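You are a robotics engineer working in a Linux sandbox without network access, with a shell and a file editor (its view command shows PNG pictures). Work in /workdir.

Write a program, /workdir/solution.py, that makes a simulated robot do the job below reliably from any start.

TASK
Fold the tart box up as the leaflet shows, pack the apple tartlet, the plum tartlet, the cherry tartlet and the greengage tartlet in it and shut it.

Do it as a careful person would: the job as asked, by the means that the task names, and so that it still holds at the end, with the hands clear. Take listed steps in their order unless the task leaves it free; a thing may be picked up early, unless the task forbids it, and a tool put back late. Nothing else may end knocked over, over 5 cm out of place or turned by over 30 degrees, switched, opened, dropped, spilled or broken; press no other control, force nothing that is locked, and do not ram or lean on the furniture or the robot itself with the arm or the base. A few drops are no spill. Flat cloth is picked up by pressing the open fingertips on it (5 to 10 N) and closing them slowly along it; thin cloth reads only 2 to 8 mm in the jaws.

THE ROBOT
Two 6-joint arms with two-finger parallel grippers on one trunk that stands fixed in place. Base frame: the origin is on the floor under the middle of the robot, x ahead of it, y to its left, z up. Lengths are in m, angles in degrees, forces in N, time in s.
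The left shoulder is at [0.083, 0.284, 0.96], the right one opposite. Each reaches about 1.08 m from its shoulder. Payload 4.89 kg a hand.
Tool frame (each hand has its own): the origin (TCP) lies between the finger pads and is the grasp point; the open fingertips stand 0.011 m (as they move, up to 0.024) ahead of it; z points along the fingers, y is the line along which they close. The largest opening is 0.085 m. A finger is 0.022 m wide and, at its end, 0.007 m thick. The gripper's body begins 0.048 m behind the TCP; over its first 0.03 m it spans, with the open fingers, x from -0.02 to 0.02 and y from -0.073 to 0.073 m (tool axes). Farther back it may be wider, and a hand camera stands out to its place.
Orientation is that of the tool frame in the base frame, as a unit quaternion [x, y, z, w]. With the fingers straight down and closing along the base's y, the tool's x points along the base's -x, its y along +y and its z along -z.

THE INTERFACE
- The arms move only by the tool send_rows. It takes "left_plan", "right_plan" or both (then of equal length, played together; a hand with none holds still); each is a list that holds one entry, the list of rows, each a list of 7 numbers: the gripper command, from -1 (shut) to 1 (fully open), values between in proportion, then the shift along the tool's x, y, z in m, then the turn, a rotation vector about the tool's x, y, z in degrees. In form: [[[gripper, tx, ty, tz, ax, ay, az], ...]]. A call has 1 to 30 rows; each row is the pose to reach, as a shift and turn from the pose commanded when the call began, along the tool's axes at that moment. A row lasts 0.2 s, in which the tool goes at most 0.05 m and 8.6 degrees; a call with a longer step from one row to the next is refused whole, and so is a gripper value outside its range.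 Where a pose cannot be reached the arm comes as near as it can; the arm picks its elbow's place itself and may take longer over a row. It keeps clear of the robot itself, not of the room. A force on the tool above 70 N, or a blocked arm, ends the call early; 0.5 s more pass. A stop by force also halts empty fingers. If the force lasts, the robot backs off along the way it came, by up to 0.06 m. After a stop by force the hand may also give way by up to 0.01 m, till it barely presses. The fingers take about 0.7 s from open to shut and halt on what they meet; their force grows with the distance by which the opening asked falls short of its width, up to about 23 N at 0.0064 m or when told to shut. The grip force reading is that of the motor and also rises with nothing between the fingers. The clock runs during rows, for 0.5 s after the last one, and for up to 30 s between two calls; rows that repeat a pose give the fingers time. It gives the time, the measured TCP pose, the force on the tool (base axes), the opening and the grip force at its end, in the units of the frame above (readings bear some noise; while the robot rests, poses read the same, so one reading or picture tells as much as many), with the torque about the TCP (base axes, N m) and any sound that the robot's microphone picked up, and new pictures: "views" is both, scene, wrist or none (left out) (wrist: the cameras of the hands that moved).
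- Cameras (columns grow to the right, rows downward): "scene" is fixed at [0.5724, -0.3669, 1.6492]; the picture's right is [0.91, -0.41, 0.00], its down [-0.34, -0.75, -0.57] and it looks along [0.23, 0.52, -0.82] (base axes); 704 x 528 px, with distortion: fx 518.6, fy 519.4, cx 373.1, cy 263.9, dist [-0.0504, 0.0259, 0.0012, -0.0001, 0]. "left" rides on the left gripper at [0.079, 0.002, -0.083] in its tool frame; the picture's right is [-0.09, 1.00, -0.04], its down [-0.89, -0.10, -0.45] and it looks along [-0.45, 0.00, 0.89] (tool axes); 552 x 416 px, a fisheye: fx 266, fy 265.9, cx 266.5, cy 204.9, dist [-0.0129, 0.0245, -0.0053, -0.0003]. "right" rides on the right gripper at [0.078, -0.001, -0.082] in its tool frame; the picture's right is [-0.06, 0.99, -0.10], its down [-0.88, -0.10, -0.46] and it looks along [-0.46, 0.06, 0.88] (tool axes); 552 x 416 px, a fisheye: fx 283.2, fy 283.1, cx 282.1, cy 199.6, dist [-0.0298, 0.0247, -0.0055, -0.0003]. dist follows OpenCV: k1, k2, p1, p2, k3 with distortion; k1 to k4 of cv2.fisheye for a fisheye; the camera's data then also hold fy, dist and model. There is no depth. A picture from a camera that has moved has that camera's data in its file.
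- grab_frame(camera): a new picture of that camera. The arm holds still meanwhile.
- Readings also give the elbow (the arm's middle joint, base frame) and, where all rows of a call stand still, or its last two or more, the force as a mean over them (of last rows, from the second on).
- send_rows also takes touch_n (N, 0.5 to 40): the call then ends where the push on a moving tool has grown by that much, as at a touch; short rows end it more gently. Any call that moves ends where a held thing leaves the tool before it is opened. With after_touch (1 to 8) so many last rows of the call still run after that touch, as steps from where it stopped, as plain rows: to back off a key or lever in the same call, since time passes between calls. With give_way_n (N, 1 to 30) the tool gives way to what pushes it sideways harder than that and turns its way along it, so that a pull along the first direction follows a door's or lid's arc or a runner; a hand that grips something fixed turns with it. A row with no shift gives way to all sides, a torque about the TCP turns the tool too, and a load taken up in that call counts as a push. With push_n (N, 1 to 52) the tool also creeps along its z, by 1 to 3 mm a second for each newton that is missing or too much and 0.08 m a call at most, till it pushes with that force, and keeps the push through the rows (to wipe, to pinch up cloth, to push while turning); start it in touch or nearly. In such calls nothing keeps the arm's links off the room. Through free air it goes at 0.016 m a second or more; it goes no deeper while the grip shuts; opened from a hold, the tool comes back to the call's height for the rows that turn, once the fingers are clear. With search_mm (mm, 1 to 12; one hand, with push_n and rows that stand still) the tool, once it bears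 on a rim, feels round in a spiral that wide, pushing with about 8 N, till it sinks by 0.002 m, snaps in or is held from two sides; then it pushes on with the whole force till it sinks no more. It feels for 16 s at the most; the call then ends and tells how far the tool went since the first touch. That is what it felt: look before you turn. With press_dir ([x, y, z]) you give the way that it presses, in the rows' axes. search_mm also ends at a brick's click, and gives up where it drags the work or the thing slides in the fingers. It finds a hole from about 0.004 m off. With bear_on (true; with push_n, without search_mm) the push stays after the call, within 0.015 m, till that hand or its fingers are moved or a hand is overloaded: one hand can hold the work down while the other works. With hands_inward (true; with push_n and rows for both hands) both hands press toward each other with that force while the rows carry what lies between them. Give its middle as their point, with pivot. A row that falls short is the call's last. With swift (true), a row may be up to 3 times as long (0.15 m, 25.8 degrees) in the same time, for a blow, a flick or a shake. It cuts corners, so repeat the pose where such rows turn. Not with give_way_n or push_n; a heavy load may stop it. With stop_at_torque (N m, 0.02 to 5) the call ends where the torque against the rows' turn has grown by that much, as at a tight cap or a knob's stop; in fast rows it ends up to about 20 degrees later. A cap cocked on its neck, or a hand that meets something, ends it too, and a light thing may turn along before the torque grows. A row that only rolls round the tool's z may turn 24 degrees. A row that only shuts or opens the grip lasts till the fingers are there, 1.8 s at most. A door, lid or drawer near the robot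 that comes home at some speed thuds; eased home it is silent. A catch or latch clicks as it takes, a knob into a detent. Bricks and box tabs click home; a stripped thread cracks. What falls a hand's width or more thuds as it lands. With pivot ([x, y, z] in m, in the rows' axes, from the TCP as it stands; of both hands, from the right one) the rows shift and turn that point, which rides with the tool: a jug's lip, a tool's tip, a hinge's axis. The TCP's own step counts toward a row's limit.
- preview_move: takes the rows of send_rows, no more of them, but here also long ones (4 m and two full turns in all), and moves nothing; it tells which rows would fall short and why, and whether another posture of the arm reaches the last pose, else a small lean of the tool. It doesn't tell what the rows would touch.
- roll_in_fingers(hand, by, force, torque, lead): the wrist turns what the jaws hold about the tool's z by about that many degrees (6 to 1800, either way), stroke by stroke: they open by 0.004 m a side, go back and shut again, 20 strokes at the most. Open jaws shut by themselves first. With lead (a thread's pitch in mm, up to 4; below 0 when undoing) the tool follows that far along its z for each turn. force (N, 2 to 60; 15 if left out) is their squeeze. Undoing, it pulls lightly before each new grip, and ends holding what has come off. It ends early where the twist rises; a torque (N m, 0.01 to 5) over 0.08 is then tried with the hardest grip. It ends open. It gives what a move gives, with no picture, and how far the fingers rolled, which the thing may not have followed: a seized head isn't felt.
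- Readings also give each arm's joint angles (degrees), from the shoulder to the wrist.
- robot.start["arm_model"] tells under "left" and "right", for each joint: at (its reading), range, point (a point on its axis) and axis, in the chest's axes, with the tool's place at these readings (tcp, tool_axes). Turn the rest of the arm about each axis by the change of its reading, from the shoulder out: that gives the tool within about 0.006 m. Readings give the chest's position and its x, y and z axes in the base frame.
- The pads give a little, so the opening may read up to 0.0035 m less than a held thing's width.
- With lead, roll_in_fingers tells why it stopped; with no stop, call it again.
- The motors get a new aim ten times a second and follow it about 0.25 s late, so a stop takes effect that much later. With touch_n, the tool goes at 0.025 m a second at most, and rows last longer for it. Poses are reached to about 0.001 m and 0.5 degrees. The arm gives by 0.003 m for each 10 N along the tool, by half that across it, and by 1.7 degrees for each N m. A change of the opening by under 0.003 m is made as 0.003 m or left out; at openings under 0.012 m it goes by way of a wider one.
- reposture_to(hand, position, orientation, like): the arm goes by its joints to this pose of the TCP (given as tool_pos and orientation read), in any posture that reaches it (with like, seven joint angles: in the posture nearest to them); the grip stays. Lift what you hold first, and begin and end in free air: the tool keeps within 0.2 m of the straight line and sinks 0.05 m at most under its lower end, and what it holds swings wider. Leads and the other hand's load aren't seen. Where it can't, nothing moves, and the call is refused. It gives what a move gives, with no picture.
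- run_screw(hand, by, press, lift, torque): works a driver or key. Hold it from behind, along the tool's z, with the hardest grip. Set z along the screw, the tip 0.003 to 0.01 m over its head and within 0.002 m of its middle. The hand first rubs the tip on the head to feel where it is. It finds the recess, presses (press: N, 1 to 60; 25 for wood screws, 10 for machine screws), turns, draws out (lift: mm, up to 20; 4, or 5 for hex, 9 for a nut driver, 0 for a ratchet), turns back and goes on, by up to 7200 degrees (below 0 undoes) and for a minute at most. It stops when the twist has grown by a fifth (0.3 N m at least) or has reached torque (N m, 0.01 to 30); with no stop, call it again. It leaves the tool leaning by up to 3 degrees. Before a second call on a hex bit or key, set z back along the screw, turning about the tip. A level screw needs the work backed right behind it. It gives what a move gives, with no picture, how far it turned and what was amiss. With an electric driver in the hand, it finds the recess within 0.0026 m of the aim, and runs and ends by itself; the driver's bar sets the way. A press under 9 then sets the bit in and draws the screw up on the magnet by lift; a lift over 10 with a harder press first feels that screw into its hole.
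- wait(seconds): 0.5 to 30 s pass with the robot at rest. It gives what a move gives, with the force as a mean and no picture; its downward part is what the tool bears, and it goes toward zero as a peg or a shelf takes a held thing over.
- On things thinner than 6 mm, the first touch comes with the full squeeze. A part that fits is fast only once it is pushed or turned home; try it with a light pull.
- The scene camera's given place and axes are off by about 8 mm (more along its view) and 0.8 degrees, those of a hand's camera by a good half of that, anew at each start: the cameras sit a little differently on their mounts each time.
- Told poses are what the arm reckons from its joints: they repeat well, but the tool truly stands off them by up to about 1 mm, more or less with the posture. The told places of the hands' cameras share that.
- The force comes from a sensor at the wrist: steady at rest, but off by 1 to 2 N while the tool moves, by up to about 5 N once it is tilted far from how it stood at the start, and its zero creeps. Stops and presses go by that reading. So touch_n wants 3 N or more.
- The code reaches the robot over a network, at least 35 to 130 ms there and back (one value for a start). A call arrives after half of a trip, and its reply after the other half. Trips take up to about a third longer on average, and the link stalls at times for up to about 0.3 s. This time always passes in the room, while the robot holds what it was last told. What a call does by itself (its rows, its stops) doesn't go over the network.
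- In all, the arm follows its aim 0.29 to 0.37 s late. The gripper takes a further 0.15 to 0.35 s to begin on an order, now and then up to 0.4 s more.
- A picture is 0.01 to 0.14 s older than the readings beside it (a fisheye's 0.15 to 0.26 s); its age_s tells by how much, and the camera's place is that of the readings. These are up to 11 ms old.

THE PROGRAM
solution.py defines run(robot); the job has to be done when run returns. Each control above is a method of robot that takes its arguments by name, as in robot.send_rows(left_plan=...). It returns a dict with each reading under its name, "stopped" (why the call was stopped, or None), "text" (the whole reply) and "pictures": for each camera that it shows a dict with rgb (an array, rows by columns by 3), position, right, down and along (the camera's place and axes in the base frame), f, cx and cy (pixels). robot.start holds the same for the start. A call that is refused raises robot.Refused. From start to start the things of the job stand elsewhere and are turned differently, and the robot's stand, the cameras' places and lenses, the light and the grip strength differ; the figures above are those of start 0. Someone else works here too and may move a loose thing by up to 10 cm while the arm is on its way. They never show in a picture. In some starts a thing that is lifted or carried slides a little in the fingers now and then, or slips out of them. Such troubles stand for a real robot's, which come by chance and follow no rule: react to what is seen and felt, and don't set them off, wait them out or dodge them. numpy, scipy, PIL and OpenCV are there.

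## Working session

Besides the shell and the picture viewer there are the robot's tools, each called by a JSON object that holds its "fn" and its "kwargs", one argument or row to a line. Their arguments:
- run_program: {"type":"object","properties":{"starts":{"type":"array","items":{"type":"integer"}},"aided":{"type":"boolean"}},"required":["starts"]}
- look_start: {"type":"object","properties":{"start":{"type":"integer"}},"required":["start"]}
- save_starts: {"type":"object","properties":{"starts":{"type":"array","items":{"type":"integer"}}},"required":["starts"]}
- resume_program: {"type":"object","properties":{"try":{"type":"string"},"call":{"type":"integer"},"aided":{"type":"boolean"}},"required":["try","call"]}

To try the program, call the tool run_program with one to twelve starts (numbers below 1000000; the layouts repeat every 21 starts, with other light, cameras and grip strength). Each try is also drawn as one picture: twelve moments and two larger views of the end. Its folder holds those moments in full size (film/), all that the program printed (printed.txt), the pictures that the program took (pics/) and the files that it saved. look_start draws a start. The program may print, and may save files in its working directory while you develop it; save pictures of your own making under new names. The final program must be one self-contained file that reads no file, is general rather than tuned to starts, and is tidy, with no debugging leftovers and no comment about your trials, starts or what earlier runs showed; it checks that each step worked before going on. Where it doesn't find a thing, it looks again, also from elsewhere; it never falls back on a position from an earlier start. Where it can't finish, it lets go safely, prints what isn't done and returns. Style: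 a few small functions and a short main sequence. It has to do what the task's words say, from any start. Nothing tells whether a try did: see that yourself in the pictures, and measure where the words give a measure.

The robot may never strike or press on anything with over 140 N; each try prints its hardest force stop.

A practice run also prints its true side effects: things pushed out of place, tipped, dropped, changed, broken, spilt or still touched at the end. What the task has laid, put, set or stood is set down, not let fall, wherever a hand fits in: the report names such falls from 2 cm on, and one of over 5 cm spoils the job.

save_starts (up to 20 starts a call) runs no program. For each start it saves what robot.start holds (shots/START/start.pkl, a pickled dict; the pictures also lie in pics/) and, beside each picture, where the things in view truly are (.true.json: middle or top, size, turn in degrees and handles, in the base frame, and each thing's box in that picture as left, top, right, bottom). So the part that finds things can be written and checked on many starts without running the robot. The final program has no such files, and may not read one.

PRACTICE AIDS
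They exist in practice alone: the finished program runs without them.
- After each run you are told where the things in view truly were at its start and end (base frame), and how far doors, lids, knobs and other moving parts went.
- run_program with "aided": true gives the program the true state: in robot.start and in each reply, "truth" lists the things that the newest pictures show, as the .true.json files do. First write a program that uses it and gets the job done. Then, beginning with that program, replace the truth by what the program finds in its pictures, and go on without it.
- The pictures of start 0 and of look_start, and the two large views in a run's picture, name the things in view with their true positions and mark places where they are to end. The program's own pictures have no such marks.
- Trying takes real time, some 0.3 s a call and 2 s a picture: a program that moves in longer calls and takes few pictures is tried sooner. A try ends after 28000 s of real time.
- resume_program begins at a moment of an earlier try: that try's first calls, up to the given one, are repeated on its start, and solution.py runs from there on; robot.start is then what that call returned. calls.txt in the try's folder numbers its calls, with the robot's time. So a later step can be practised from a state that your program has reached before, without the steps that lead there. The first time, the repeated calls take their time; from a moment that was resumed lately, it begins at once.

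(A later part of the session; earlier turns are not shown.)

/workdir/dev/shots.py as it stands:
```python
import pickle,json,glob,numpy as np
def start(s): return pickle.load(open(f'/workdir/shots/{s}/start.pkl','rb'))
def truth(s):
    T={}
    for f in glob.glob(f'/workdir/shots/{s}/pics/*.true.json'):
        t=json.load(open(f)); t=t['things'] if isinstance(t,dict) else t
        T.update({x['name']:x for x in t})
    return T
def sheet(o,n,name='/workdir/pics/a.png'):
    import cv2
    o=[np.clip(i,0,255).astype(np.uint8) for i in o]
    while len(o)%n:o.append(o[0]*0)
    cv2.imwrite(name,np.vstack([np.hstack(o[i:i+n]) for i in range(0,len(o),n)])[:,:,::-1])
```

View /workdir/runs/051_start13/film.png

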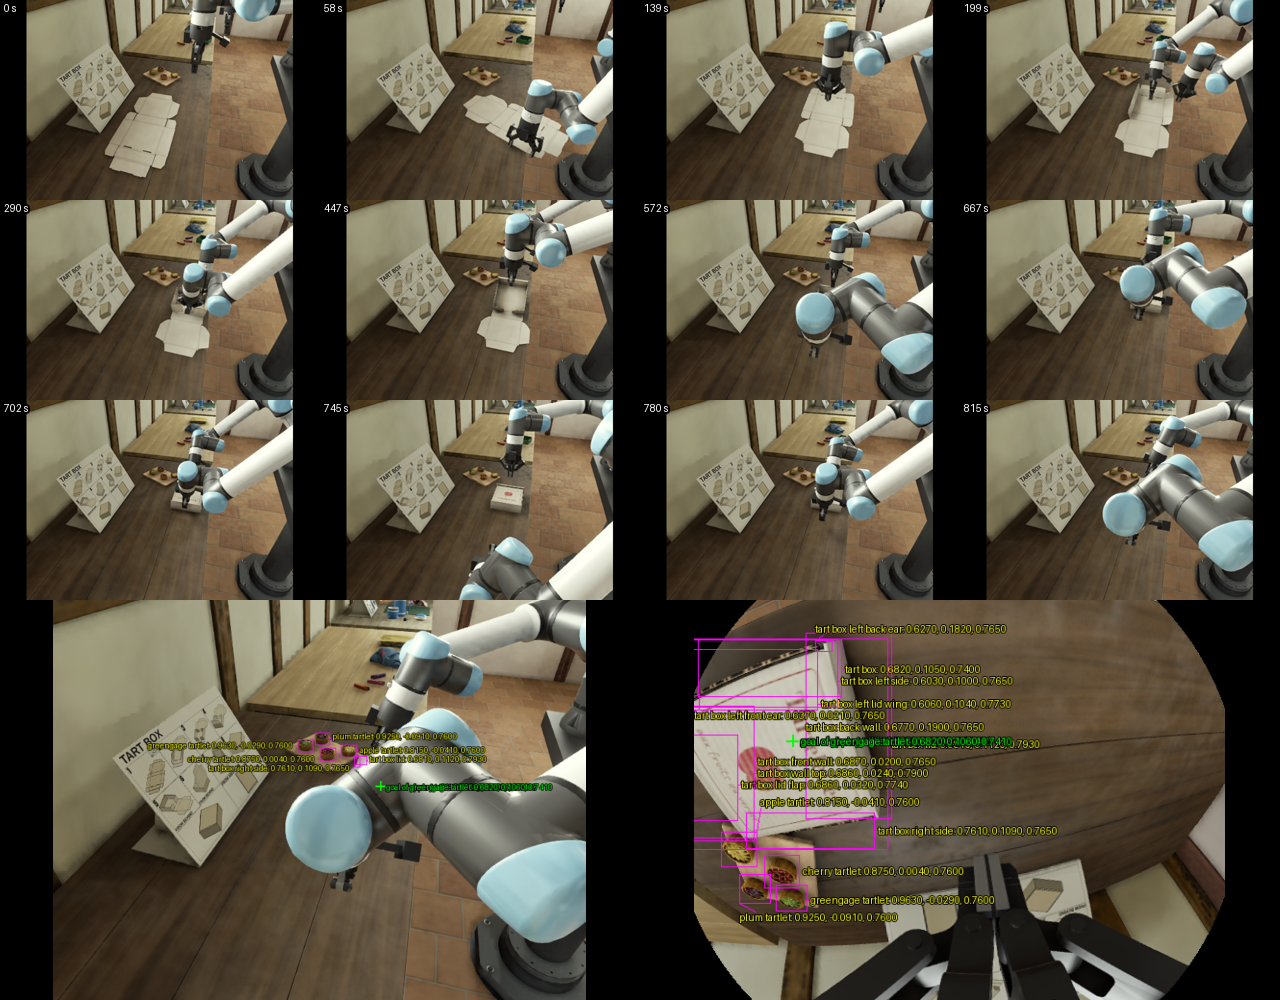

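```bash
cd /workdir && cat src/c_view.py src/d_plan.py src/e_bench.py
```

```text
# ---------------------------------------------------------------- seeing

class View:
    """The newest picture from a hand's fisheye camera."""

    def __init__(self, hand):
        self.hand, self.picture = hand, hand.link.reply["pictures"][hand.side]
        self.tip, self.tool, self.width = hand.tip, hand.measured()[1], hand.width

    def camera(self):
        """The camera's place and axes, with the error of its mount taken out."""
        axes = np.array([self.picture[name] for name in ("right", "down", "along")]).T
        place = np.array(self.picture["position"]) * 1000 + axes @ self.hand.mount[:3]
        return place, axes @ turn(self.hand.mount[3:])

    def rays(self, points):
        place, axes = self.camera()
        return (points - place) @ axes

    def behind_fingers(self, points):
        eye = (self.camera()[0] - self.tip) @ self.tool
        rays = (points - self.tip) @ self.tool - eye
        crossing = eye + rays * (eye[0] - 13) / np.maximum(-rays[..., :1], 1)
        aside = np.abs(crossing[..., 1]) - self.width / 2
        return (crossing[..., 2] < 4) & (aside > -2) & (aside < 10 - 0.58 * crossing[..., 2])

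    def colours(self, points):
        """The colours seen at these points; NaN where they are out of sight."""
        picture = self.picture
        x, y, z = np.moveaxis(self.rays(points), -1, 0)
        radius = np.hypot(x, y) + 1e-9
        angle = np.arctan2(radius, z)
        scale = angle * np.polyval([*picture["dist"][::-1], 1], angle ** 2) / radius
        scale[(angle > 1.1) | self.behind_fingers(points)] = 1e6
        pixel = [picture["cy"] + picture["fy"] * y * scale, picture["cx"] + picture["f"] * x * scale]
        planes = np.moveaxis(picture["rgb"], -1, 0).astype(np.float32)
        return np.stack([map_coordinates(p, pixel, order=1, cval=np.nan) for p in planes], -1)


def grid(x_range, y_range, z, step):
    x, y = np.meshgrid(np.arange(*x_range, step), np.arange(*y_range, step), indexing="ij")
    return np.stack([x, y, np.full(x.shape, z)], -1).astype(float)


def brightness(colours):
    return np.log(colours.mean(-1) + 8)


def slopes(image, blur):
    """The picture's gradient, with strong edges counting no more than clear ones."""
    slope = np.nan_to_num([gaussian_filter(image, blur, order) for order in ((1, 0), (0, 1))]) * blur
    return np.moveaxis(slope / np.sqrt((slope ** 2).sum(0) + 0.1 ** 2), 0, -1)


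def correlate(image, kernel):
    return cv2.filter2D(image, -1, kernel, borderType=cv2.BORDER_CONSTANT)


def search(views, outline, table_z, yaws, within):
    """Where, within a part of the table, a light shape with this outline fits best: score and frame."""
    step = 4
    cells = grid((300, 1300), (-650, 900), table_z + outline[0, 0, 2], step)
    field = sum(slopes(brightness(view.colours(cells)), 1.5) for view in views).astype(np.float32)
    field[~within(cells)] = 0
    size = int(np.linalg.norm(outline[0, :, :2], axis=1).max() / step) + 1
    best = (-np.inf, None)
    for yaw in yaws:
        points, normals = outline[:, :, :2] @ turn(UP * yaw)[:2, :2].T
        kernel = np.zeros((2 * size + 1, 2 * size + 1, 2), np.float32)
        np.add.at(kernel, tuple(np.round(points / step).astype(int).T + size), -normals)
        score = sum(correlate(field[..., k], kernel[..., k]) for k in (0, 1))
        if score.max() > best[0]:
            best = (score.max(), Frame(*cells.reshape(-1, 3)[score.argmax(), :2], table_z, yaw))
    return best


def edges(view, frame, outline, span):
    """For each point of the outline, the nearest step from light to dark, and whether it is clear."""
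    offsets = np.arange(-span - 3, span + 3.1, 0.25)
    lines = frame.world(outline[0][:, None] + offsets[:, None] * outline[1][:, None])
    grey = (view.colours(lines).mean(-1) + 8) ** 1.5
    fall = np.nan_to_num(-gaussian_filter1d(grey, 4, axis=1, order=1))[:, 12:-12]
    rows, at = np.arange(len(fall)), fall.argmax(1) + 12
    clear = (grey[rows, at - 12] > 1.5 * grey[rows, at + 12]) & (np.abs(offsets[at]) < span)
    return lines[rows, at], clear


def fit(views, frame, outline, spans=(14, 5, 3), calibrate=False):
    """Fits the outline to the pictures; returns its frame and the share of it that was seen.

    With calibrate, the errors of the cameras' mounts are fitted too."""
    hands = list(dict.fromkeys(view.hand for view in views)) if calibrate else []

    def misses(values):
        trial = Frame(*values[:2], frame.origin[2], values[2])
        for hand, mount in zip(hands, values[4:].reshape(-1, 6)):
            hand.mount = mount
        found = []
        for view, (rays, clear) in zip(views, sightings):
            place, axes = view.camera()
            place, rays = trial.local(place), rays @ axes.T @ trial.axes
            hits = place + rays * ((outline[0, :, 2] - place[2]) / rays[:, 2])[:, None]
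            found.append((((hits - outline[0]) * outline[1]).sum(1) - values[3])[clear])
        return np.concatenate(found + [values[3:4], values[4:] * np.tile([0.2] * 3 + [2.0] * 3, len(hands))])

    for span in spans:
        sightings = [edges(view, frame, outline, span) for view in views]
        sightings = [(view.rays(points), clear) for view, (points, clear) in zip(views, sightings)]
        start = np.concatenate([frame.origin[:2], [frame.yaw, 0]] + [hand.mount for hand in hands])
        values = least_squares(misses, start, loss="cauchy", f_scale=span / 4).x
        share = ((np.abs(misses(values)) < 2).sum() - len(values) + 3) / (outline.shape[1] * len(views))
        frame = Frame(*values[:2], frame.origin[2], values[2])
    return frame, share


def typical_colour(view, frame, outline, offset):
    """The median colour this far outside an outline."""
    colours = view.colours(frame.world(outline[0] + offset * outline[1]))
    return np.ma.median(np.ma.masked_invalid(colours), axis=0).filled(np.nan)


def beside(blank, cells, gap):
    return (np.abs(blank.local(cells)[..., :2] - [0, 72]) > [130 + gap, 265 + gap]).any(-1)


def roundness(image):
    """For each pixel of 1 mm, how strongly rings of a tartlet's size surround it on all four sides."""
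    slope = np.nan_to_num([gaussian_filter(np.log(image + 20), (1, 1, 0), order) for order in ((1, 0, 0), (0, 1, 0))])
    slope = (slope / np.sqrt((slope ** 2).sum((0, 3), keepdims=True) + 0.08 ** 2)).astype(np.float32)
    offsets = np.mgrid[-32:33, -32:33]
    distance = np.hypot(*offsets) + 1e-9
    sides = []
    for bearing in range(0, 360, 90):
        energy = 0
        for radius in range(20, 30):
            arc = np.maximum(1 - np.abs(distance - radius), 0) * (np.tensordot(heading(bearing), offsets, 1) > 0)
            step = sum(correlate(slope[k], arc * offsets[k] / distance / arc.sum()) for k in (0, 1))
            energy = energy + (step ** 2).sum(-1)
        sides.append(energy)
    return np.prod(sides, 0) ** 0.25


def find_tartlets(view, cells, least=1.6):
    """The cells of this 1 mm grid at which the tops of tartlets are seen, the clearest first."""
    score, tops = roundness(view.colours(cells)), []
    while score.max() > least:
        tops.append(cells.reshape(-1, 3)[score.argmax()])
        NOTE("round", score.max(), tops[-1], view)
        score[np.linalg.norm(cells - tops[-1], axis=-1) < 45] = 0
    return tops


def find_board(views, table_z, spot, within):
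    _, board = search(views, BOARD, table_z, range(0, 180, 5),
                      lambda cells: within(cells) & (np.linalg.norm(cells - spot, axis=-1) < 220))
    return fit(views, board, BOARD, spans=(12, 8))[0]


def find_table_edge(views, blank):
    """A frame on the table's near edge: the straight step in colour that all pictures agree on."""
    best = (-np.inf, None)
    for yaw in np.arange(-14, 14.1, 0.5):
        frame = Frame(0, 150, blank.origin[2], yaw)
        cells = frame.world(grid((450, 800), (-450, 450), 0, 3))
        score = 1
        for view in views:
            step = gaussian_filter1d(np.log(view.colours(cells) + 8), 1.5, axis=0, order=1)
            seen = np.isfinite(step) & beside(blank, cells, 12)[..., None]
            step = np.where(seen, step - 0.75 * step.mean(-1, keepdims=True), 0)
            step /= np.sqrt((step ** 2).sum(-1, keepdims=True) + 0.03 ** 2)
            score = score * np.linalg.norm(step.sum(1) / (seen.sum(1) + 40), axis=-1)
        if score.max() > best[0]:
            best = (score.max(), frame.at(450 + 3 * score.argmax(), 0))
    return best[1]


class Room:
    """The free room on the table, between its edge, the board and what stands at the back."""

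    def __init__(self, views, edge, blank, board):
        self.edge = edge
        self.cells = grid((200, 1300), (-600, 800), blank.origin[2], 5)
        depth = self.edge.local(self.cells)[..., 0]
        taken = (depth > 500) | (self.cells[..., 1] > 790)
        for view in views:
            table, card = (brightness(typical_colour(view, blank, BLANK, offset)) for offset in (20, -10))
            light = gaussian_filter(brightness(view.colours(self.cells)), 1) > 0.55 * table + 0.45 * card
            taken |= light & (depth > 330) & beside(blank, self.cells, 12)
        taken |= (np.abs(board.local(self.cells)[..., :2]) < BOARD[0, :, :2].max(0) + 5).all(-1)
        self.clearances = 5 * (distance_transform_edt(~taken) - distance_transform_edt(taken))

    def clearance(self, spots):
        """How far these spots, given as x + iy, are from the nearest thing."""
        spots = (spots - complex(*self.cells[0, 0, :2])) / 5
        return map_coordinates(self.clearances, [spots.real, spots.imag], order=0, mode="nearest")

    def depth(self, spots):
        """How far these spots lie inside the table's edge."""
        return ((spots - complex(*self.edge.origin[:2])) / complex(*heading(self.edge.yaw))).real


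# ---------------------------------------------------------------- planning where the blank is to lie
# Here a place is a pair of complex numbers: the box's origin, and its turn as a unit number.

CENTRE = 60j
GYRATION = 170
RIM = BLANK[0, ::5, :2] @ [1, 1j]
# Edges that both fingers can push on: middle, inward direction, opening.
PUSH_EDGES = [(side * 130 + y * 1j, -side, 85) for side in (1, -1) for y in (-68, -35, 0, 35, 68)]
PUSH_EDGES += [(117.5 + 230j, -1, 56), (-117.5 + 230j, 1, 56), (-193.5j, 1j, 85), (337j, -1j, 85)]


def place_of(frame):
    return np.array([complex(*frame.origin[:2])]), np.array([complex(*heading(frame.yaw))])


def slack(hand, table_z, places, spot, z, lean):
    """The arm's spare reach at a pose that is given in the box's frame."""
    spots, leans = places[0] + places[1] * spot, places[1] * lean
    level = np.zeros(spots.shape)
    return hand.posture(np.stack([spots.real, spots.imag, level + table_z + z, level, leans.real, leans.imag], -1))[1]


def prying_margin(bench, places, spot):
    """A panel that ends level with the table's edge cannot be pried up."""
    return 2.5 * (np.abs(bench.room.depth(places[0] + places[1] * spot) - 1.5) - 10)


def folding_margins(bench, places):
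    """By how much these places meet each need of folding the tray."""
    room, z, (origins, turns) = bench.room, bench.box.origin[2], places
    skew = np.angle(turns / complex(*heading(room.edge.yaw)), deg=True)
    elbow_room = np.array([-200j, 75 - 195j, -75 - 195j, 115 - 125j, 155 + 35j])
    return np.array([3 * (9 - np.abs(skew)),
                     room.depth(origins) - 60,
                     prying_margin(bench, places, -130 - 10j),
                     room.clearance(origins[:, None] + turns[:, None] * elbow_room).min(1) - 25,
                     slack(bench.left, z, places, 120 + 35j, 40, 12),
                     slack(bench.right, z, places, 106 - 121j, 14, -5 - 12j),
                     slack(bench.right, z, places, -79j, 80, 0)])


def shortfall(margins):
    return (np.maximum(20 - margins, 0) + 3 * np.maximum(5 - margins, 0)).sum(0)


def tray_places(bench):
    """Places nearby, square to the table's edge."""
    edge = bench.room.edge
    y = edge.local(bench.box.origin)[1]
    origins = edge.world(grid((60, 200), (y - 200, y + 120), 0, 5))[..., :2].reshape(-1, 2) @ [1, 1j]
    return origins, np.full(len(origins), complex(*heading(edge.yaw)))


def tray_clearance(bench, places):
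    return bench.room.clearance(places[0][:, None] + places[1][:, None] * (TRAY[0, :, :2] @ [1, 1j])).min(1)


def best_place(bench, places, margins):
    best = (shortfall(np.array(margins)) + np.abs(places[0] - place_of(bench.box)[0]) / 20).argmin()
    return Frame(places[0][best].real, places[0][best].imag, bench.box.origin[2], bench.room.edge.yaw)


def packing_place(bench):
    """Where both hands reach the lid, and the right hand reaches into the tray."""
    places, z = tray_places(bench), bench.box.origin[2]
    clearance = tray_clearance(bench, places)
    return best_place(bench, places, [(bench.room.depth(places[0]) - 40) / 4, clearance / 4, 2 * (clearance - 20),
                                      prying_margin(bench, places, -117.5 + 210j),
                                      slack(bench.left, z, places, 104 + 255j, 35, 12),
                                      slack(bench.right, z, places, 178j, 5, -25j),
                                      slack(bench.right, z, places, 10 + 15j, 80, 0)])


def resting_place(bench):
    """Where the box stands well inside the table's edge."""
    places = tray_places(bench)
    return best_place(bench, places, [bench.room.depth(places[0]) - 100, tray_clearance(bench, places) - 20])


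def random_pushes(random, count):
    """Pushes under which the blank stays on both fingers, with its motion in its own frame."""
    middle, inward, width = np.array(PUSH_EDGES)[random.integers(len(PUSH_EDGES), size=count)].T
    force = inward * np.exp(1j * np.radians(random.uniform(-15, 15, count)))
    arm = middle + 1j * inward * (width.real / 2 - 12) * random.uniform(-1, 1, count) - CENTRE
    curvature = (np.conj(arm) * force).imag / GYRATION ** 2
    length = random.uniform(0.15, 1, count) ** 2 * np.minimum(330, 1.3 / np.abs(curvature))
    turns = np.exp(1j * (curvature * length)[:, None] * np.linspace(0, 1, 11))
    origins = CENTRE + (turns - 1) * (force / (1j * curvature))[:, None] - turns * CENTRE
    return middle, inward, width.real, origins, turns


def push_risks(bench, middle, inward, origins, turns):
    """How badly each push crowds other things, the table's edge or the reach, and if it needs the right hand."""
    room = bench.room
    crowding = 15 - room.clearance(origins[..., None] + turns[..., None] * RIM).min(-1)
    tipping = 45 - room.depth(origins + turns * CENTRE)
    risks = [series.max(1) - np.maximum(series[:, 0], 0) for series in (crowding, tipping)]
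    behind = middle[:, None] - inward[:, None] * np.r_[24, [11] * 10]
    for aside in (-50j, 50j):
        finger = origins + turns * (behind + aside * inward[:, None])
        depth = room.depth(finger)
        onto_table = (np.diff(depth) > 0) & (depth[:, :-1] < 5) & (depth[:, 1:] > -28)
        risks += [28 - room.clearance(finger).min(1), 100 * onto_table.any(1)]
    lean = 15 * inward * ((turns[:, 5] * inward).real < 0)
    left, right = (3 - slack(hand, bench.box.origin[2], (origins, turns), behind, 40, lean[:, None]).min(1)
                   for hand in (bench.left, bench.right))
    return np.maximum(risks + [np.minimum(left, right)], 0).sum(0), left > np.maximum(right, 0)


def plan_push(bench):
    """The first push of a short series that brings the blank to where both hands can fold it."""
    random = np.random.default_rng(0)
    places, spent, firsts, best = place_of(bench.box), np.zeros(1), None, (np.inf, None)
    for _ in range(8):
        parents = random.integers(len(spent), size=12000)
        middle, inward, width, origins, turns = random_pushes(random, len(parents))
        origins, turns = places[0][parents, None] + places[1][parents, None] * origins, places[1][parents, None] * turns
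        risks, by_right = push_risks(bench, middle, inward, origins, turns)
        if firsts is None:
            hands = np.where(by_right, bench.right, bench.left)
            firsts, first = list(zip(hands, middle, inward, width, origins, turns)), np.arange(len(parents))
        else:
            first = first[parents]
        places = np.array([origins[:, -1], turns[:, -1]])
        spent = spent[parents] + 12 + 8 * risks + 6 * by_right
        cost = spent + shortfall(folding_margins(bench, places))
        best = min(best, (cost.min(), first[cost.argmin()]))
        order = np.argsort(cost)
        cells = np.round(places[:, order] * [[1 / 30], [6]]).T.copy().view(float)
        keep = order[np.sort(np.unique(cells, axis=0, return_index=True)[1])[:50]]
        places, spent, first = places[:, keep], spent[keep], first[keep]
        if spent.min() + 12 >= best[0]:
            break
    return firsts[best[1]]


# ---------------------------------------------------------------- finding and placing the blank

class Bench:
    """The two hands, and what is known of the things on the table."""

    def __init__(self, robot):
        self.link = Link(robot)
        self.left, self.right = Hand(self.link, "left"), Hand(self.link, "right")
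        self.box = self.board = self.room = None

    def locate(self, hand, outline, target, distance):
        """Finds the box anew by a part of its outline, from farther off if need be."""
        for farther in (0, 60, 120):
            view = hand.look(hand.viewpoint(target, distance + farther))
            box, share = fit([view], self.box, outline)
            if share < 0.7:
                _, guess = search([view], outline, self.box.origin[2], self.box.yaw + np.arange(-90, 91, 3),
                                  lambda cells: ~beside(self.box, cells, 200))
                box, share = max((box, share), fit([view], guess, outline), key=lambda found: found[1])
            if share > 0.45:
                self.box = box
                return view
        raise Trouble("the box cannot be made out")


def survey(bench):
    """Finds the blank, the table's height, the board and the free room."""
    left, right = bench.left, bench.right
    for height in (1050, 1150):
        views = [hand.look(np.array([x, y, height, 180, lean, 0.0]))
                 for hand, x, y in ((left, 700, 330), (right, 760, -240)) for lean in (8, -20)]
        _, blank = max((search(views, BLANK, z, range(0, 360, 4), lambda cells: cells[..., 1] > -400)
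                        for z in range(700, 781, 20)), key=lambda found: found[0])
        blank, share = fit(views[1:2], blank, BLANK, spans=(20, 10))
        tops = find_tartlets(views[-1], grid((550, 1200), (-600, 200), blank.origin[2] + 30, 1))
        if share > 0.3 and tops:
            break
    else:
        raise Trouble("the blank or the tartlets are not to be seen")
    right.move(right.aside)
    left.hover(blank.pose(0, 20, 40, 180 - blank.yaw))
    if left.move(raised(left.pose, -75), touch_n=4) or not left.press(-UP, 5):
        raise Trouble("the table is not where it seemed to be")
    blank.origin[2] = left.tip[2] - CARD
    bench.box, _ = fit(views, blank, BLANK, calibrate=True)
    bench.board = find_board(views[2:], blank.origin[2], np.median(tops[:3], 0),
                             lambda cells: beside(bench.box, cells, 15))
    bench.room = Room(views, find_table_edge(views[::2], bench.box), bench.box, bench.board)


def push(bench, hand, middle, inward, width, origins, turns):
    """Pushes the blank by an edge, with both fingers, through these places."""
    overhanging = bench.room.depth(origins + turns * middle).max() < -60
    level = bench.box.origin[2] - 10 * overhanging
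    toward_robot = (turns[len(turns) // 2] * inward).real < 0
    lean = 15 * toward_robot

    def behind(index, gap, height):
        way = turns[index] * inward
        spot = origins[index] + turns[index] * middle - way * (11 * cos(lean) + gap)
        return np.array([spot.real, spot.imag, level + 11 * sin(lean) + height,
                         np.angle(way if toward_robot else -way, deg=True), lean * way.real, lean * way.imag])

    if hand is bench.right:
        bench.left.move(bench.left.aside)
    hand.hover(behind(0, 13, 100), behind(0, 13, 25), width=width)
    if hand.move(behind(0, 13, 0.5), touch_n=7):
        if hand.move(*(behind(index, 0, 0.5) for index in range(len(turns))), touch_n=15):
            hand.move(behind(-1, 5, 3))
    hand.move(raised(hand.pose, 80))
    if hand is bench.right:
        hand.move(hand.aside)
    bench.box = Frame(origins[-1].real, origins[-1].imag, bench.box.origin[2], np.angle(turns[-1], deg=True))


def hold_blank(bench, view):
    """Calibrates the cameras on the blank and pins it; returns whether it was still in its place."""
    left, right, box = bench.left, bench.right, bench.box
    views = [view, left.look(left.viewpoint(box.pose(0, 200, 0, 90), 260)),
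             right.look(right.viewpoint(box.pose(0, -100, 0, 270, 0, -12), 260)),
             right.look(right.viewpoint(box.pose(0, -45, 0, 180, 0, -30), 230))]
    box, _ = fit(views, box, BLANK, calibrate=True)
    right.hover(box.pose(0, -45, 50, 180, 0, -30))
    right.pin(box.pose(0, -45, CARD, 180, 0, -30))
    bench.box = box
    bench.locate(left, BLANK[:, BLANK[0, :, 1] > 0], box.pose(0, 150, 0, 90), 260)
    return np.linalg.norm(bench.box.origin - box.origin) < 12


def lay_out(bench):
    """Pushes the blank to where both hands can work on it, and holds it down there."""
    for pushes in range(16):
        view = bench.locate(bench.left, BLANK, bench.box.pose(0, 70, 0, 180 - bench.box.yaw), 380)
        if folding_margins(bench, place_of(bench.box)).min() < -1.5 * pushes:
            push(bench, *plan_push(bench))
        elif hold_blank(bench, view):
            return
        else:
            bench.right.hover(raised(bench.right.pose, 100), bench.right.aside)
    raise Trouble("the blank could not be brought within reach of both hands")
```

```bash
cd /workdir && cat src/f_tray.py src/h_pack.py src/i_main.py; cat dev/build.py dev/final.py dev/sum.sh; ls dev
```

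```text
# ---------------------------------------------------------------- folding the tray
# A hinge is a frame on a crease, with x pointing along the flat panel.

GIVE = 3  # of pad and card together, pressed edge-on


def pry_up(hand, hinge, length, camera, angle, force):
    """Raises a flat panel by its edge, with the back of the shut fingers; returns the hinge as felt."""
    outward, start = hinge.axes[:, 0], hinge.pose(length + 12, 0, 0, camera)
    for attempt, height in enumerate((-0.5, 0.7, -1.5, 1.8)):
        hand.hover(raised(start, 70), raised(start, 5), width=0)
        hand.move(raised(start, -2.5 - attempt), dwell=2)
        NOTE("down", hand, hinge)
        if hand.force[2] < 1.5:  # the fingers are beyond the table's edge
            hand.move(raised(start, height))
        hand.move(shifted(hand.pose, -10 * outward), step=4, dwell=2)
        pressed = hand.press(-outward, force + 2 * attempt)
        NOTE("edge", hand, hinge)
        crease = hinge.local(hand.tip)[0] - 7 - length
        radius = hinge.local(hand.pose[:3])[0] - 7 - crease
        arc = []
        for a in range(0, angle + 1, 5):
            lean = min(12, a / 2)
            x, z = radius * heading(a) + 7 * heading(-lean)
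            arc.append(hinge.pose(crease + x, 0, z, camera, lean))
        hand.move(*arc, dwell=5)
        NOTE("lifted", hand, hinge)
        lifted = pressed and np.linalg.norm(hand.force) > 3
        hand.move(shifted(hand.pose, 30 * outward + 10 * UP))
        if lifted:
            return hinge.at(crease + GIVE, 0)
        start = shifted(start, 4 * outward)
    raise Trouble("a panel slips off the fingers")


def fold_over(hand, hinge, length, camera, angle):
    """Folds a raised panel well past the upright, since it springs back."""
    def behind(a):
        if a <= 90:
            x = length * cos(a) + 1.5 * sin(a) - np.interp(a, [40, 70], [4, 0])
            z = max(length * sin(a) - np.interp(a, [60, 90], [14, 8]), 2)
        else:
            x, z = (length - 8) * heading(a) + 1.5 * heading(a - 90)
        return hinge.pose(x + 7, 0, z + CARD / 2, camera, 10)

    start = shifted(behind(15), 12 * hinge.axes[:, 0])
    hand.hover(raised(start, 40), start)
    hand.move(*map(behind, np.linspace(15, angle, angle // 8)), step=8, dwell=2)
    hand.wait(5)
    NOTE("over", hand, hinge)
    folded = np.linalg.norm(hand.force) > 1
    hand.move(*map(behind, np.linspace(angle, angle * 0.55, 5)), raised(behind(angle * 0.55), 50))
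    if not folded:
        raise Trouble("a panel was not folded over")


def fold_panel(hand, hinge, length, camera, angle, aside=0):
    """Pries a panel up in line with the hand that holds the card, and folds it over clear of that hand."""
    hinge = pry_up(hand, hinge, length, camera, 55, 17)
    fold_over(hand, hinge.at(0, aside), length, camera, angle)


def fold_sides(bench):
    for side in (1, -1):
        fold_panel(bench.left, bench.box.at(side * 79, -10, 90 - side * 90), 51, side * 90, 140, side * 45)


def fold_ear(hand, box, side, end, lean):
    def behind(a):
        gap = 11 * abs(sin(a)) + 9 * abs(cos(a)) + CARD / 2
        return box.pose(side * (81 - 42 * sin(a) + gap * cos(a)), end * (80.7 + 42 * cos(a) + gap * sin(a)), 14,
                        end * 90, 0, end * lean)

    hand.hover(raised(behind(-24), 70), behind(-24), width=0)
    hand.move(*map(behind, np.linspace(-10, 148, 14)), dwell=2)
    hand.wait(5)
    hand.move(*map(behind, np.linspace(148, 65, 5)), raised(behind(65), 70))


def ear_is_folded(view, box, side, end):
    """Whether the ear's cut edge shows as a dark line across the light card."""
    light = brightness(view.colours(box.world(grid((52, 76), (66, 98), 47, 0.5) * [side, end, 1])))
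    dips = np.nan_to_num(gaussian_filter1d(light, 6, axis=1) - gaussian_filter1d(light, 1, axis=1)).max(1)
    NOTE("ear dip", side, dips.mean())
    return dips.mean() > 0.06


def fold_ear_pair(hand, box, end, lean):
    sides = (1, -1)
    for _ in range(3):
        for side in sides:
            fold_ear(hand, box, side, end, lean)
        view = hand.look(hand.viewpoint(box.pose(0, end * 84, 47, end * 90, 0, end * lean), 170))
        sides = [side for side in sides if not ear_is_folded(view, box, side, end)]
        if not sides:
            return
    raise Trouble("an ear does not stay folded")


def fold_ears(bench):
    """Folds the back ears with the left hand, changes the hold, and folds the front ears with the right."""
    left, right = bench.left, bench.right
    bench.locate(left, LID, bench.box.pose(0, 230, 0, 90), 240)
    fold_ear_pair(left, bench.box, 1, 5)
    left.move(bench.box.pose(0, 150, 130, 90, 0, 22))
    right.hover(raised(right.pose, 100), bench.box.pose(0, -150, 110, 180, 0, -20))
    bench.locate(left, LID, bench.box.pose(0, 230, 0, 90), 260)
    left.hover(bench.box.pose(0, 42, 90, 90, 0, 22))
    left.pin(bench.box.pose(0, 42, CARD, 90, 0, 22))
    fold_ear_pair(right, bench.box, -1, 12)


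def raise_front(bench):
    """Pries up the inner wall as a handle, and draws the front wall upright by it."""
    hand = bench.right
    bench.locate(hand, FRONT, bench.box.pose(0, -165, 0, 180, 0, -10), 200)
    box = bench.box
    for _ in range(3):
        pry_up(hand, box.at(0, -142, -90), 48.5, 270, 70, 12)
        hand.hover(box.pose(0, -162, 70, 180), width=70)
        hand.move(box.pose(0, -162, 6, 180))
        hand.move(*(box.pose(0, y, z, 180) for y, z in ((-150, 6), (-135, 16), (-122, 22))), step=4)
        hand.move(box.pose(0, -142, 22, 180), width=0, step=4, dwell=3)
        NOTE("gripped", hand, box)
        if hand.read("opening") > 0.001:
            break
        hand.move(raised(hand.pose, 60))
    else:
        raise Trouble("the inner wall could not be gripped")
    hand.move(*(box.pose(0, -84 - 51 * cos(a) - 7 * cos(45 + a / 2), 16 + 51 * sin(a) + 7 * sin(45 + a / 2), 180)
                for a in range(5, 96, 5)), dwell=10)
    NOTE("drawn", hand, box)
    hand.press(-UP, 5)  # sets the base down, if the wall has lifted it
    NOTE("drawn", hand, box)
    NOTE("pin", bench.left, box, True)
    hand.move(width=60, dwell=2)
    hand.move(box.pose(0, -110, 125, 180))


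def edge_at(box, y, z, lean, x=0):
    """The pose that puts the leading edge of the shut fingertips, leaning along y, at this place."""
    return box.pose(x, y + np.sign(lean) * 7 * cos(lean), z - 7 * abs(sin(lean)), 180, 0, lean)


def tuck_inner_wall(bench):
    """The right hand tips the inner wall in; the left rolls it down while the right backs the front wall."""
    left, right, box = bench.left, bench.right, bench.box
    right.hover(edge_at(box, -150, 120, -15, 45), edge_at(box, -140, 72, -15, 45), width=0)
    right.move(*(edge_at(box, y, z, -15, 45) for y, z in ((-134, 72), (-100, 83), (-63, 75), (-56, 67), (-55, 62))),
               step=10, dwell=2)
    NOTE("tipped", right, box)
    left.hover(raised(left.pose, 80), edge_at(box, -20, 90, 42))
    left.move(edge_at(box, -48, 80, 42))
    left.move(edge_at(box, -48, 62, 42), step=6)
    NOTE("taken", left, box)
    right.hover(shifted(right.pose, box.axes @ [0, -20, 30]), edge_at(box, -125, 75, -42), edge_at(box, -115, 42, -42))
    right.move(edge_at(box, -85.5, 42, -42), step=8)
    for y, z in ((-50, 50), (-53, 40), (-59, 28), (-68, 19), (-76, 14), (-80, 12), (-84, 10)):
        left.move(edge_at(box, y, z, 42), step=4, dwell=1)
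        NOTE("roll", left, box)
    left.press(-UP, 20)


def press_tabs_home(bench):
    """Presses on the wall's top while the left hand keeps the tabs over their slots."""
    left, right, box = bench.left, bench.right, bench.box
    right.move(edge_at(box, -100, 45, -42), step=5)
    right.hover(edge_at(box, -100, 80, -30, -48), box.pose(-48, -84, 80, 180, 0, -4))
    for _ in range(3):
        bench.box = box = box.at(0, box.local(left.tip)[1] + 73)
        NOTE("pinned", left, box)
        right.move(box.pose(-48, -82, 58, 180, 0, -4), dwell=2)
        for force in (20, 40, 56):
            right.press(-UP, force)
            NOTE("latch", right, box)
        right.wait(3)
        right.move(box.pose(-48, -84, 80, 180, 0, -4), step=12)
        if bench.link.clicks >= 2:
            break
        left.move(shifted(left.pose, -3 * box.axes[:, 1]), dwell=2)
    else:
        raise Trouble("the tabs do not click home")
    left.move(raised(left.pose, 12))
    left.hover(edge_at(box, -30, 30, 42), edge_at(box, -20, 110, 42))


def roll_inner_wall(bench):
    tuck_inner_wall(bench)
    press_tabs_home(bench)


# ---------------------------------------------------------------- the tartlets

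RADIUS, HEIGHT = 29, 20
JAWS_OPEN, JAWS_LOOSE = 70, 62
SLOTS = np.array([(x, y, CARD + HEIGHT) for x in (-31, 31) for y in (34, -28)])


def around(centre, span):
    return grid((-span, span), (-span, span), 0, 1) + centre


def off_box(box, points):
    return (np.abs(box.local(points)[..., :2] - [0, 100]) > [98, 200]).any(-1)


def standing(board, view, top):
    """Moves a top along the line of sight, to the height that goes with what the tartlet stands on."""
    on_board = (np.abs(board.local(top)[:2]) < BOARD[0, :, :2].max(0) + 12).all()
    sight = top - view.camera()[0]
    return top + sight * (board.origin[2] + on_board * BOARD_TOP + HEIGHT - top[2]) / sight[2]


def loose_tartlets(bench, count):
    """Looks for the tartlets outside the tray: over the board, and then round about."""
    hand, box, tops = bench.right, bench.box, []
    for spot in (bench.board.origin, (bench.board.origin + box.origin) / 2, box.world([120, -60, 0])):
        view = hand.look(hand.viewpoint(np.r_[spot, 180, 0, 0], 320))
        if spot is bench.board.origin:
            bench.board = find_board([view], box.origin[2], spot, lambda cells: off_box(box, cells))
        for top in find_tartlets(view, around(spot + 30 * UP, 210)):
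            top = standing(bench.board, view, top)
            if off_box(box, top) and all(np.linalg.norm(top - other) > 40 for other in tops):
                tops.append(top)
        if len(tops) >= count:
            break
    return tops[:count]


def choose_grip(bench, top, others, leans, width):
    """The grip on a tartlet's rim that is in reach and keeps clear of the others and of the tray's walls.

    The hand leans only about the line on which the jaws close, away from its camera."""
    camera, lean = (values.ravel() for values in np.meshgrid(np.arange(0, 360, 3), leans))
    away = -heading(camera).T
    poses = np.c_[top[:2] - 7 * sin(lean)[:, None] * away, top[2] - 6 - 7 * cos(lean), camera, lean[:, None] * away]
    bearing, spare_reach = bench.right.posture(poses)

    def clearance(spots, height, half_breadth, half_span):
        spots = (spots[:, None] - poses[:, :2] @ [1, 1j]) / (away @ [1, 1j]) - height * sin(lean) / cos(lean)
        return np.maximum(np.abs(spots.real) - half_breadth, np.abs(spots.imag) - half_span).min(0, initial=99)

    rims = np.add.outer(np.reshape(others, (-1, 3)) @ [1, 1j, 0], RADIUS * 1j ** np.arange(0, 4, 0.1)).ravel()
    margins = np.array([2 * clearance(rims, 6, (11 + 6 * sin(lean)) / cos(lean), width / 2 + 7),
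                        2 * clearance(bench.box.world(WALLS[0]) @ [1, 1j, 0], 43, 14, width / 2 + 24),
                        4 * spare_reach, 2 * (178 - np.abs((camera - bearing) % 360 - 180))])
    best = (shortfall(margins) + lean + np.abs(camera - 180) / 200).argmin()
    NOTE("grip", poses[best], margins[:, best])
    return poses[best]


def squeeze(hand):
    """Closes the jaws bit by bit till they hold lightly; returns whether they found anything."""
    for width in range(min(hand.width - 3, 61), 39, -3):
        hand.move(width=width, dwell=4)
        NOTE("squeeze", width, hand.read("gripper_force"))
        if hand.read("gripper_force") > 1.15:
            return True
    return False


def holds(hand):
    """Whether the tartlet is still in the jaws; a grip that has slackened is made good."""
    return hand.read("gripper_force") > 0.6 or squeeze(hand)


def release(hand, width):
    hand.move(width=width, dwell=3)
    hand.move(shifted(hand.pose, -25 * hand.axes[:, 2]), step=8)
    hand.move(raised(hand.pose, 70))


def take(bench, top, others):
    """Grips a tartlet after a last look at it; returns the hand's lean, or None if it holds nothing."""
    hand = bench.right
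    grip = choose_grip(bench, top, others, range(12, 47, 2) if off_box(bench.box, top) else [12], JAWS_OPEN)
    seen = find_tartlets(hand.look(raised(grip, 80), raised(grip, 36), width=JAWS_OPEN), around(top, 50))
    if seen and np.linalg.norm(seen[0] - top) < 10:
        grip = shifted(grip, seen[0] - top)
        hand.move(raised(grip, 20), step=10)
        if hand.move(grip, step=2.5, touch_n=4) and squeeze(hand):
            return np.linalg.norm(grip[4:])
    release(hand, JAWS_OPEN)
    return None


def carry(bench, grip, others):
    """Carries the tartlet to above this grip, no higher than the walls and tartlets on the way require."""
    hand = bench.right
    track = np.linspace(hand.feasible(hand.pose), hand.feasible(grip), 25)
    things = np.vstack([bench.box.world(WALLS[0]), *others])
    near = np.linalg.norm(track[:, None, :2] - things[:, :2], axis=-1) < 68
    track[:, 2] = (near * things[:, 2]).max(1, initial=bench.box.origin[2] + BOARD_TOP) + 20
    track[:, 4:] = -np.linalg.norm(grip[4:]) * heading(track[:, 3]).T
    hand.move(*track, step=20)


def put(bench, lean, top, others):
    """Sets the tartlet down with its top here, unless it slips out on the way."""
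    hand = bench.right
    grip = choose_grip(bench, top, others, [lean], JAWS_LOOSE)
    hand.move(raised(hand.pose, 8), step=4, dwell=2)
    if holds(hand):
        carry(bench, grip, others)
    NOTE("carried", hand, bench.box, "right")
    if holds(hand):
        hand.move(raised(grip, min(26, hand.pose[2] - grip[2])), step=12)
        hand.move(raised(grip, -0.5), step=2.5, touch_n=4)
        NOTE("set", hand, bench.box)
    release(hand, JAWS_LOOSE)


def nearer_spot(bench, others):
    """The free spot on the board that is nearest to the right arm."""
    spots = bench.board.world(grid((-50, 51), (-70, 71), BOARD_TOP + HEIGHT, 5)).reshape(-1, 3)
    crowding = sum(np.maximum(80 - np.linalg.norm(spots - other, axis=1), 0) for other in others)
    return spots[(np.linalg.norm(spots - bench.right.shoulder, axis=1) + 5 * crowding).argmin()]


def pack(bench):
    """Sets the tartlets in the tray's corners; one that is too far off is first brought nearer."""
    for _ in range(16):
        view = find_tray(bench)
        slots = bench.box.world(SLOTS)
        inside = find_tartlets(view, bench.box.world(grid((-74, 75), (-70, 76), CARD + HEIGHT, 1)), least=2.2)
        astray = [top for top in inside if np.linalg.norm(slots - top, axis=1).min() > 7]
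        if len(inside) == len(slots) and not astray:
            return
        loose = [] if astray else loose_tartlets(bench, len(slots) - len(inside))
        if not astray + loose:
            raise Trouble("a tartlet is not to be seen")
        top = min(astray + loose, key=lambda top: np.linalg.norm(top - bench.right.shoulder))
        others = [other for other in inside + loose if other is not top]
        lean = take(bench, top, others)
        if lean:
            slot = max(slots, key=lambda slot: min([50] + [np.linalg.norm(slot - other) for other in others]))
            put(bench, lean, slot if lean < 19 else nearer_spot(bench, others), others)
    raise Trouble("the tartlets could not all be set in the box")


# ---------------------------------------------------------------- the job

def let_go(hand):
    """Sets down a tartlet if the hand holds one, opens the jaws and draws back."""
    try:
        hand.tcp, hand.axes = hand.measured()
        if hand.width > 39 and hand.read("gripper_force") > 0.5:
            hand.move(raised(hand.pose, -70), step=2.5, touch_n=3)
        release(hand, min(hand.width + 20, 85))
    except (Trouble, hand.link.robot.Refused) as trouble:
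        print(f"The {hand.side} hand could not draw back: {trouble}")


STEPS = [(survey, "find the blank"),
         (lay_out, "lay it within reach"),
         (fold_sides, "fold up the sides"),
         (fold_ears, "fold in the ears"),
         (raise_front, "raise the front wall"),
         (roll_inner_wall, "roll in the inner wall"),
         (raise_back, "raise the back wall"),
         (fold_lid_panels, "fold the lid's wings and flap"),
         (pack, "pack the tartlets"),
         (shut_lid, "shut the lid")]


def run(robot):
    bench = Bench(robot)
    for index, (step, _) in enumerate(STEPS):
        try:
            step(bench)
        except (Trouble, robot.Refused) as trouble:
            let_go(bench.right)
            let_go(bench.left)
            print(f"Stopped: {trouble}. Not done: {', '.join(name for _, name in STEPS[index:])}.")
            return
    print("The box is folded, packed and shut.")
"""build.py first last [run]  -> development solution.py"""
import sys,glob,pickle,zlib,base64
ALL='survey lay_out fold_sides fold_ears raise_front roll_inner_wall raise_back fold_lid_panels pack shut_lid'.split()
run=ALL[ALL.index(sys.argv[1]):ALL.index(sys.argv[2])+1]; state='';n=0
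if len(sys.argv)>3:
    d=glob.glob(f'/workdir/runs/{sys.argv[3]}')[0]; raw=open(f'{d}/state_{run[0]}.pkl','rb').read(); n=pickle.loads(raw)['n']
    state=base64.b64encode(zlib.compress(raw)).decode(); print('resume',d.split('/')[-1],n)
s=''.join(open(f).read() for f in sorted(glob.glob('/workdir/src/*.py')))
open('/workdir/solution.py','w').write(s+f'RUN={run}\nSTATE="{state}"\nN0={n}\n'+open('/workdir/dev/debug.py').read())
compile(open('/workdir/solution.py').read(),'s','exec')
import glob,re
s=''.join(open(f).read() for f in sorted(glob.glob('/workdir/src/*.py')))
s=''.join(l for l in s.splitlines(True) if not l.strip().startswith('NOTE('))
s=re.sub(r'\n+(# -{20})',r'\n\n\n\1',s)
compile(s,'s','exec'); open('/workdir/solution.py','w').write(s); print(len(s.splitlines()),'lines; longest',max(map(len,s.splitlines())))
#!/bin/bash
cd /workdir; for d in runs/$1*; do echo "$d pushes $(grep -c ' push ' $d/log.txt) pries $(grep -c ' edge [lr] ' $d/log.txt) grips $(grep -c ' carried ' $d/log.txt) dips $(grep 'ear dip' $d/log.txt | awk '{printf "%.2f ",$6}') shut $(grep 'shut share' $d/log.txt | awk '{printf "%.2f ",$5}')"; grep -E "FAILED|done shut| > " $d/log.txt | grep -v -E "'touch'|click, click'\]|left the tool" | cut -c1-${2:-170} | head -5; done; date
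build.py
cam.py
debug.py
e1.py
e10.py
e11.py
e12.py
e13.py
e14.py
e2.py
e3.py
e4.py
e5.py
e6.py
e7.py
e8.py
e9.py
ed.py
final.py
last.py
layouts0.pkl
layouts21.pkl
lib0.py
off.py
out.sh
prim.py
s1.py
shots.py
sum.sh
t1.py
t2.py
t3.py
t4.py
t5.py
t6.py
t7.py
t8.py
t9.py
util.py
```

```bash
cd /workdir && ls runs/051_start13/pics | grep png | tr '\n' ' '; cat dev/last.py; cat dev/off.py; cat dev/debug.py
```

```text
203_scene.png 210_scene.png 211_left.png 249_scene.png 260_scene.png 262_scene.png 263_right.png 270_right.png 276_scene.png 279_scene.png 282_scene.png 284_scene.png 287_scene.png 293_right.png 294_right.png 300_scene.png 303_scene.png 306_scene.png 308_scene.png 311_scene.png 317_right.png 318_right.png 324_scene.png 327_scene.png 330_scene.png 332_scene.png 335_scene.png 340_right.png 341_scene.png 342_left.png 343_right.png import sys,glob,cv2,numpy as np
d=sorted(glob.glob('/workdir/runs/*'))[-1] if len(sys.argv)<3 or sys.argv[2]=='-' else glob.glob('/workdir/runs/'+sys.argv[2]+'*')[0]
f=sorted(glob.glob(d+'/pics/*.png')); f=eval('f['+sys.argv[1]+']') if ':' in sys.argv[1] else [f[int(i)] for i in sys.argv[1].split(',')]
o=[]
for p in f:
    im=cv2.resize(cv2.imread(p),(600,450)); cv2.putText(im,p.split('/')[-1][:-4],(5,20),0,.7,(0,255,255),2); o.append(im)
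n=min(3,len(o))
while len(o)%n:o.append(o[0]*0)
cv2.imwrite('/workdir/pics/a.png',np.vstack([np.hstack(o[i:i+n]) for i in range(0,len(o),n)]))
import sys,time,glob,os; sys.path.insert(0,'/workdir/dev')
from shots import *
exec(''.join(open(f).read() for f in sorted(glob.glob('/workdir/src/*.py'))))
np.set_printoptions(precision=1,suppress=True,linewidth=200)
class Rb:
    def __init__(s,st): s.start=st
def load(d):
    link=Link(Rb(start(0))); H={c:Hand(link,c) for c in('left','right')}; V=[]
    for side,reply,*rest in pickle.load(open(d+'/views.pkl','rb')):
        link.reply=reply; h=H[side]; h.width=float(h.read('opening'))*1000; V.append(View(h)); V[-1].extra=rest; V[-1].reply=reply
    return H,V
def true(V):
    T={}
    for v in V:
        t=v.reply.get('truth',[]); t=t['things'] if isinstance(t,dict) else t
        T.update({x['name']:x for x in t})
    return T
def draw(V,z,room=None,marks=()):
    G=grid((400,1200),(-550,850),z,3)
    im=np.zeros(G.shape)
    for v in V:
        c=v.colours(G); m=~np.isnan(c[...,0])&((G[...,1]>0)==(v.hand.side=='left')); im[m]=c[m]
    im=im.astype(np.uint8)
    if room:
        c=room.clearance(G[...,0]+1j*G[...,1]); im[(c<=0)&(c>-8)]=(0,255,255)
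        marks=list(marks)+[(room.edge.world([[0,y,0] for y in range(-600,600,25)]),(255,255,0))]
    for P,c in marks:
        for q in P: cv2.circle(im,(int((q[1]+550)/3),int((q[0]-400)/3)),1,c,-1)
    return im[::-1,::-1].copy()

# ======== development harness
import pickle,sys,traceback,time
np.set_printoptions(precision=1,suppress=True,linewidth=200)
_LOG=open('log.txt','w'); _S={'n':N0,'views':[],'T':{}}
def LOG(*a): print(f"#{_S['n']} {_S['link'].reply['t']:.0f}s",*a,file=_LOG,flush=True)
def _truth(reply):
    t=reply.get('truth',[]); t=t['things'] if isinstance(t,dict) else t
    return {x['name'].replace('tart box ',''):x for x in t}
def _angles(N): return ' '.join(''.join(w[0] for w in k.split()).upper()+'='+str(round(v['now'])) for k,v in sorted(N.items()) if 'now' in v and abs(v['now'])>1.5)
def _truebox(N):
    b=N.get('tart box')
    if not b: return
    P=[];Q=[]
    for n,q in {'right side':(79,0),'left side':(-79,0),'back wall':(0,84),'front wall':(0,-84),'lid':(0,135),'lid flap':(0,293),'inner wall':(0,-142),'wall top':(0,-135),'left lid wing':(-74.6,214.4),'right lid wing':(74.6,214.4)}.items():
        if n in N and abs(N[n]['pivot'][2]-b['centre'][2])<.0015: P.append(N[n]['pivot'][:2]);Q.append(q)
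    if len(P)<2: return Frame(*np.array(b['centre'])*1000-[0,0,1.5],b['yaw'])
    P=np.array(P+[b['centre'][:2]])@[1000,1000j];Q=np.array(Q+[(0,0)])@[1,1j]
    r=np.sum((P-P.mean())*np.conj(Q-Q.mean())); r/=abs(r); o=P.mean()-r*Q.mean()
    return Frame(o.real,o.imag,b['centre'][2]*1000-1.5,np.angle(r,deg=True))
def _state(N,box):
    t=_truebox(N)
    return (f"true {box.local(t.origin)} {(t.yaw-box.yaw+180)%360-180:.1f} tilt {N['tart box']['tilt']} " if t and box else '')+_angles(N)
_call=Link.call
def call(s,control,**a):
    r=_call(s,control,**a); _S['n']+=1
    x=[l[:150] for l in r['text'].split('\n') if not l.startswith(('t:','left_','right_','chest','left joints','right joints','taken')) and 'as was asked' not in l]
    if r.get('stopped') and 'as was asked' in r['stopped']: x.append('touch')
    if x: LOG('   >',x)
    return r
Link.call=call
def NOTE(tag,h,box,see=False):
    x=''
    if tag=='round':
        C=[(np.array(t['centre'])*1000+[0,0,t['size'][2]*500]-box,n[:2],t.get('tilt')) for n,t in _truth(_S['link'].reply).items() if 'tartlet' in n]
        return LOG(' round',round(float(h),1),_S['bench'].box.local(box) if _S['bench'].box else box,*(min(C,key=lambda c:np.linalg.norm(c[0])) if C else ''))
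    if not isinstance(h,Hand): return LOG(tag,h,box)
    if tag=='carried':
        x=f"grip {h.read('gripper_force')} "
        if AIDED: x+=str(min([(np.array(t['centre'])*1000-h.tip,n[:2],t.get('tilt')) for n,t in _truth(h.link.call('grab_frame',camera=see)).items() if 'tartlet' in n]+[(np.full(3,999),)],key=lambda c:np.linalg.norm(c[0])))
    elif see and AIDED: x=_state(_truth(h.link.call('grab_frame',camera='scene' if see is True else see)),_S['bench'].box)
    LOG(tag,h.side[0],'cmd',box.local(h.pose[:3]),'meas',box.local(h.tip),'F',h.force@box.axes,'w',h.read('opening')*1000,x)
_view=View.__init__
def view(s,h):
    _view(s,h); b=_S['bench'].box; r=dict(h.link.reply); r['pictures']={h.side:s.picture}
    _S['views'].append((h.side,r,h.mount.copy(),b and (*b.origin,b.yaw),_S.get('step')))
View.__init__=view
_fit=fit
def fit(*a,**k):
    r=_fit(*a,**k); _S['share']=r[1]
    if k.get('calibrate'): LOG('calib',round(r[1],2),_S['bench'].left.mount,_S['bench'].right.mount)
    return r
_locate=Bench.locate
def locate(s,*a,**k):
    old=s.box; v=_locate(s,*a,**k)
    LOG('locate',s.box.origin,round(s.box.yaw,1),'moved',old.local(s.box.origin)[:2],round((s.box.yaw-old.yaw+180)%360-180,1),'share',round(_S['share'],2),_state(_truth(s.link.reply),s.box)); return v
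Bench.locate=locate
_push=push
def push(b,h,m,i,w,O,T):
    b=_S['bench']; LOG('push',h.side,m,np.round(O[-1]),round(np.angle(T[-1],deg=True)),'risk',push_risks(b,np.array([m]),np.array([i]),O[None],T[None])[0],'margins now',folding_margins(b,place_of(b.box))[:,0]); _push(b,h,m,i,w,O,T)
def run(robot):
    global AIDED
    AIDED='truth' in robot.start
    b=Bench(robot); _S.update(link=b.link,bench=b)
    if STATE:
        import base64,zlib
        d=pickle.loads(zlib.decompress(base64.b64decode(STATE)))
        b.box,b.board=Frame(*d['box']),Frame(*d['board']); b.room=Room.__new__(Room); b.room.edge=Frame(*d['edge'])
        b.room.cells=grid((200,1300),(-600,800),b.box.origin[2],5); b.room.clearances=d['clear'].astype(float)*3
        for h in(b.left,b.right): h.mount,h.tare,h.tcp,h.axes,h.width=d[h.side]
    try:
        for name in RUN:
            _S['step']=name
            if b.room:
                f=lambda q:(*q.origin,q.yaw)
                d=dict(n=_S['n'],box=f(b.box),board=f(b.board),edge=f(b.room.edge),clear=np.clip(b.room.clearances/3,-100,100).round().astype(np.int8))
                for h in(b.left,b.right): d[h.side]=(h.mount,h.tare,h.tcp,h.axes,h.width)
                pickle.dump(d,open(f'state_{name}.pkl','wb'))
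            globals()[name](b)
            if name=='survey': LOG('edge',b.room.edge.origin,b.room.edge.yaw,'board',b.board.origin,round(b.board.yaw))
            LOG('== done',name,_state(_truth(b.link.call('grab_frame',camera='scene')),b.box) if AIDED else '')
    except Exception as e:
        LOG('FAILED',name,repr(e),'' if isinstance(e,Trouble) else traceback.format_exc())
        for c in('scene','left','right'): LOG(_state(_truth(b.link.call('grab_frame',camera=c)),b.box))
    pickle.dump(_S['views'],open('views.pkl','wb'))

def peek(b):
    h=b.right; x,y,z=b.board.origin
    b.left.move(raised(b.left.pose,150))
    h.look(h.viewpoint(np.array([x,y,z+20,180,0,0.]),290))
    for n,t in _truth(b.link.reply).items():
        if 'tartlet' in n: h.look(h.viewpoint(np.r_[np.array(t['centre'])*1000,180,0,0.],180),width=75)
    h.move(ASIDE,width=0)
```

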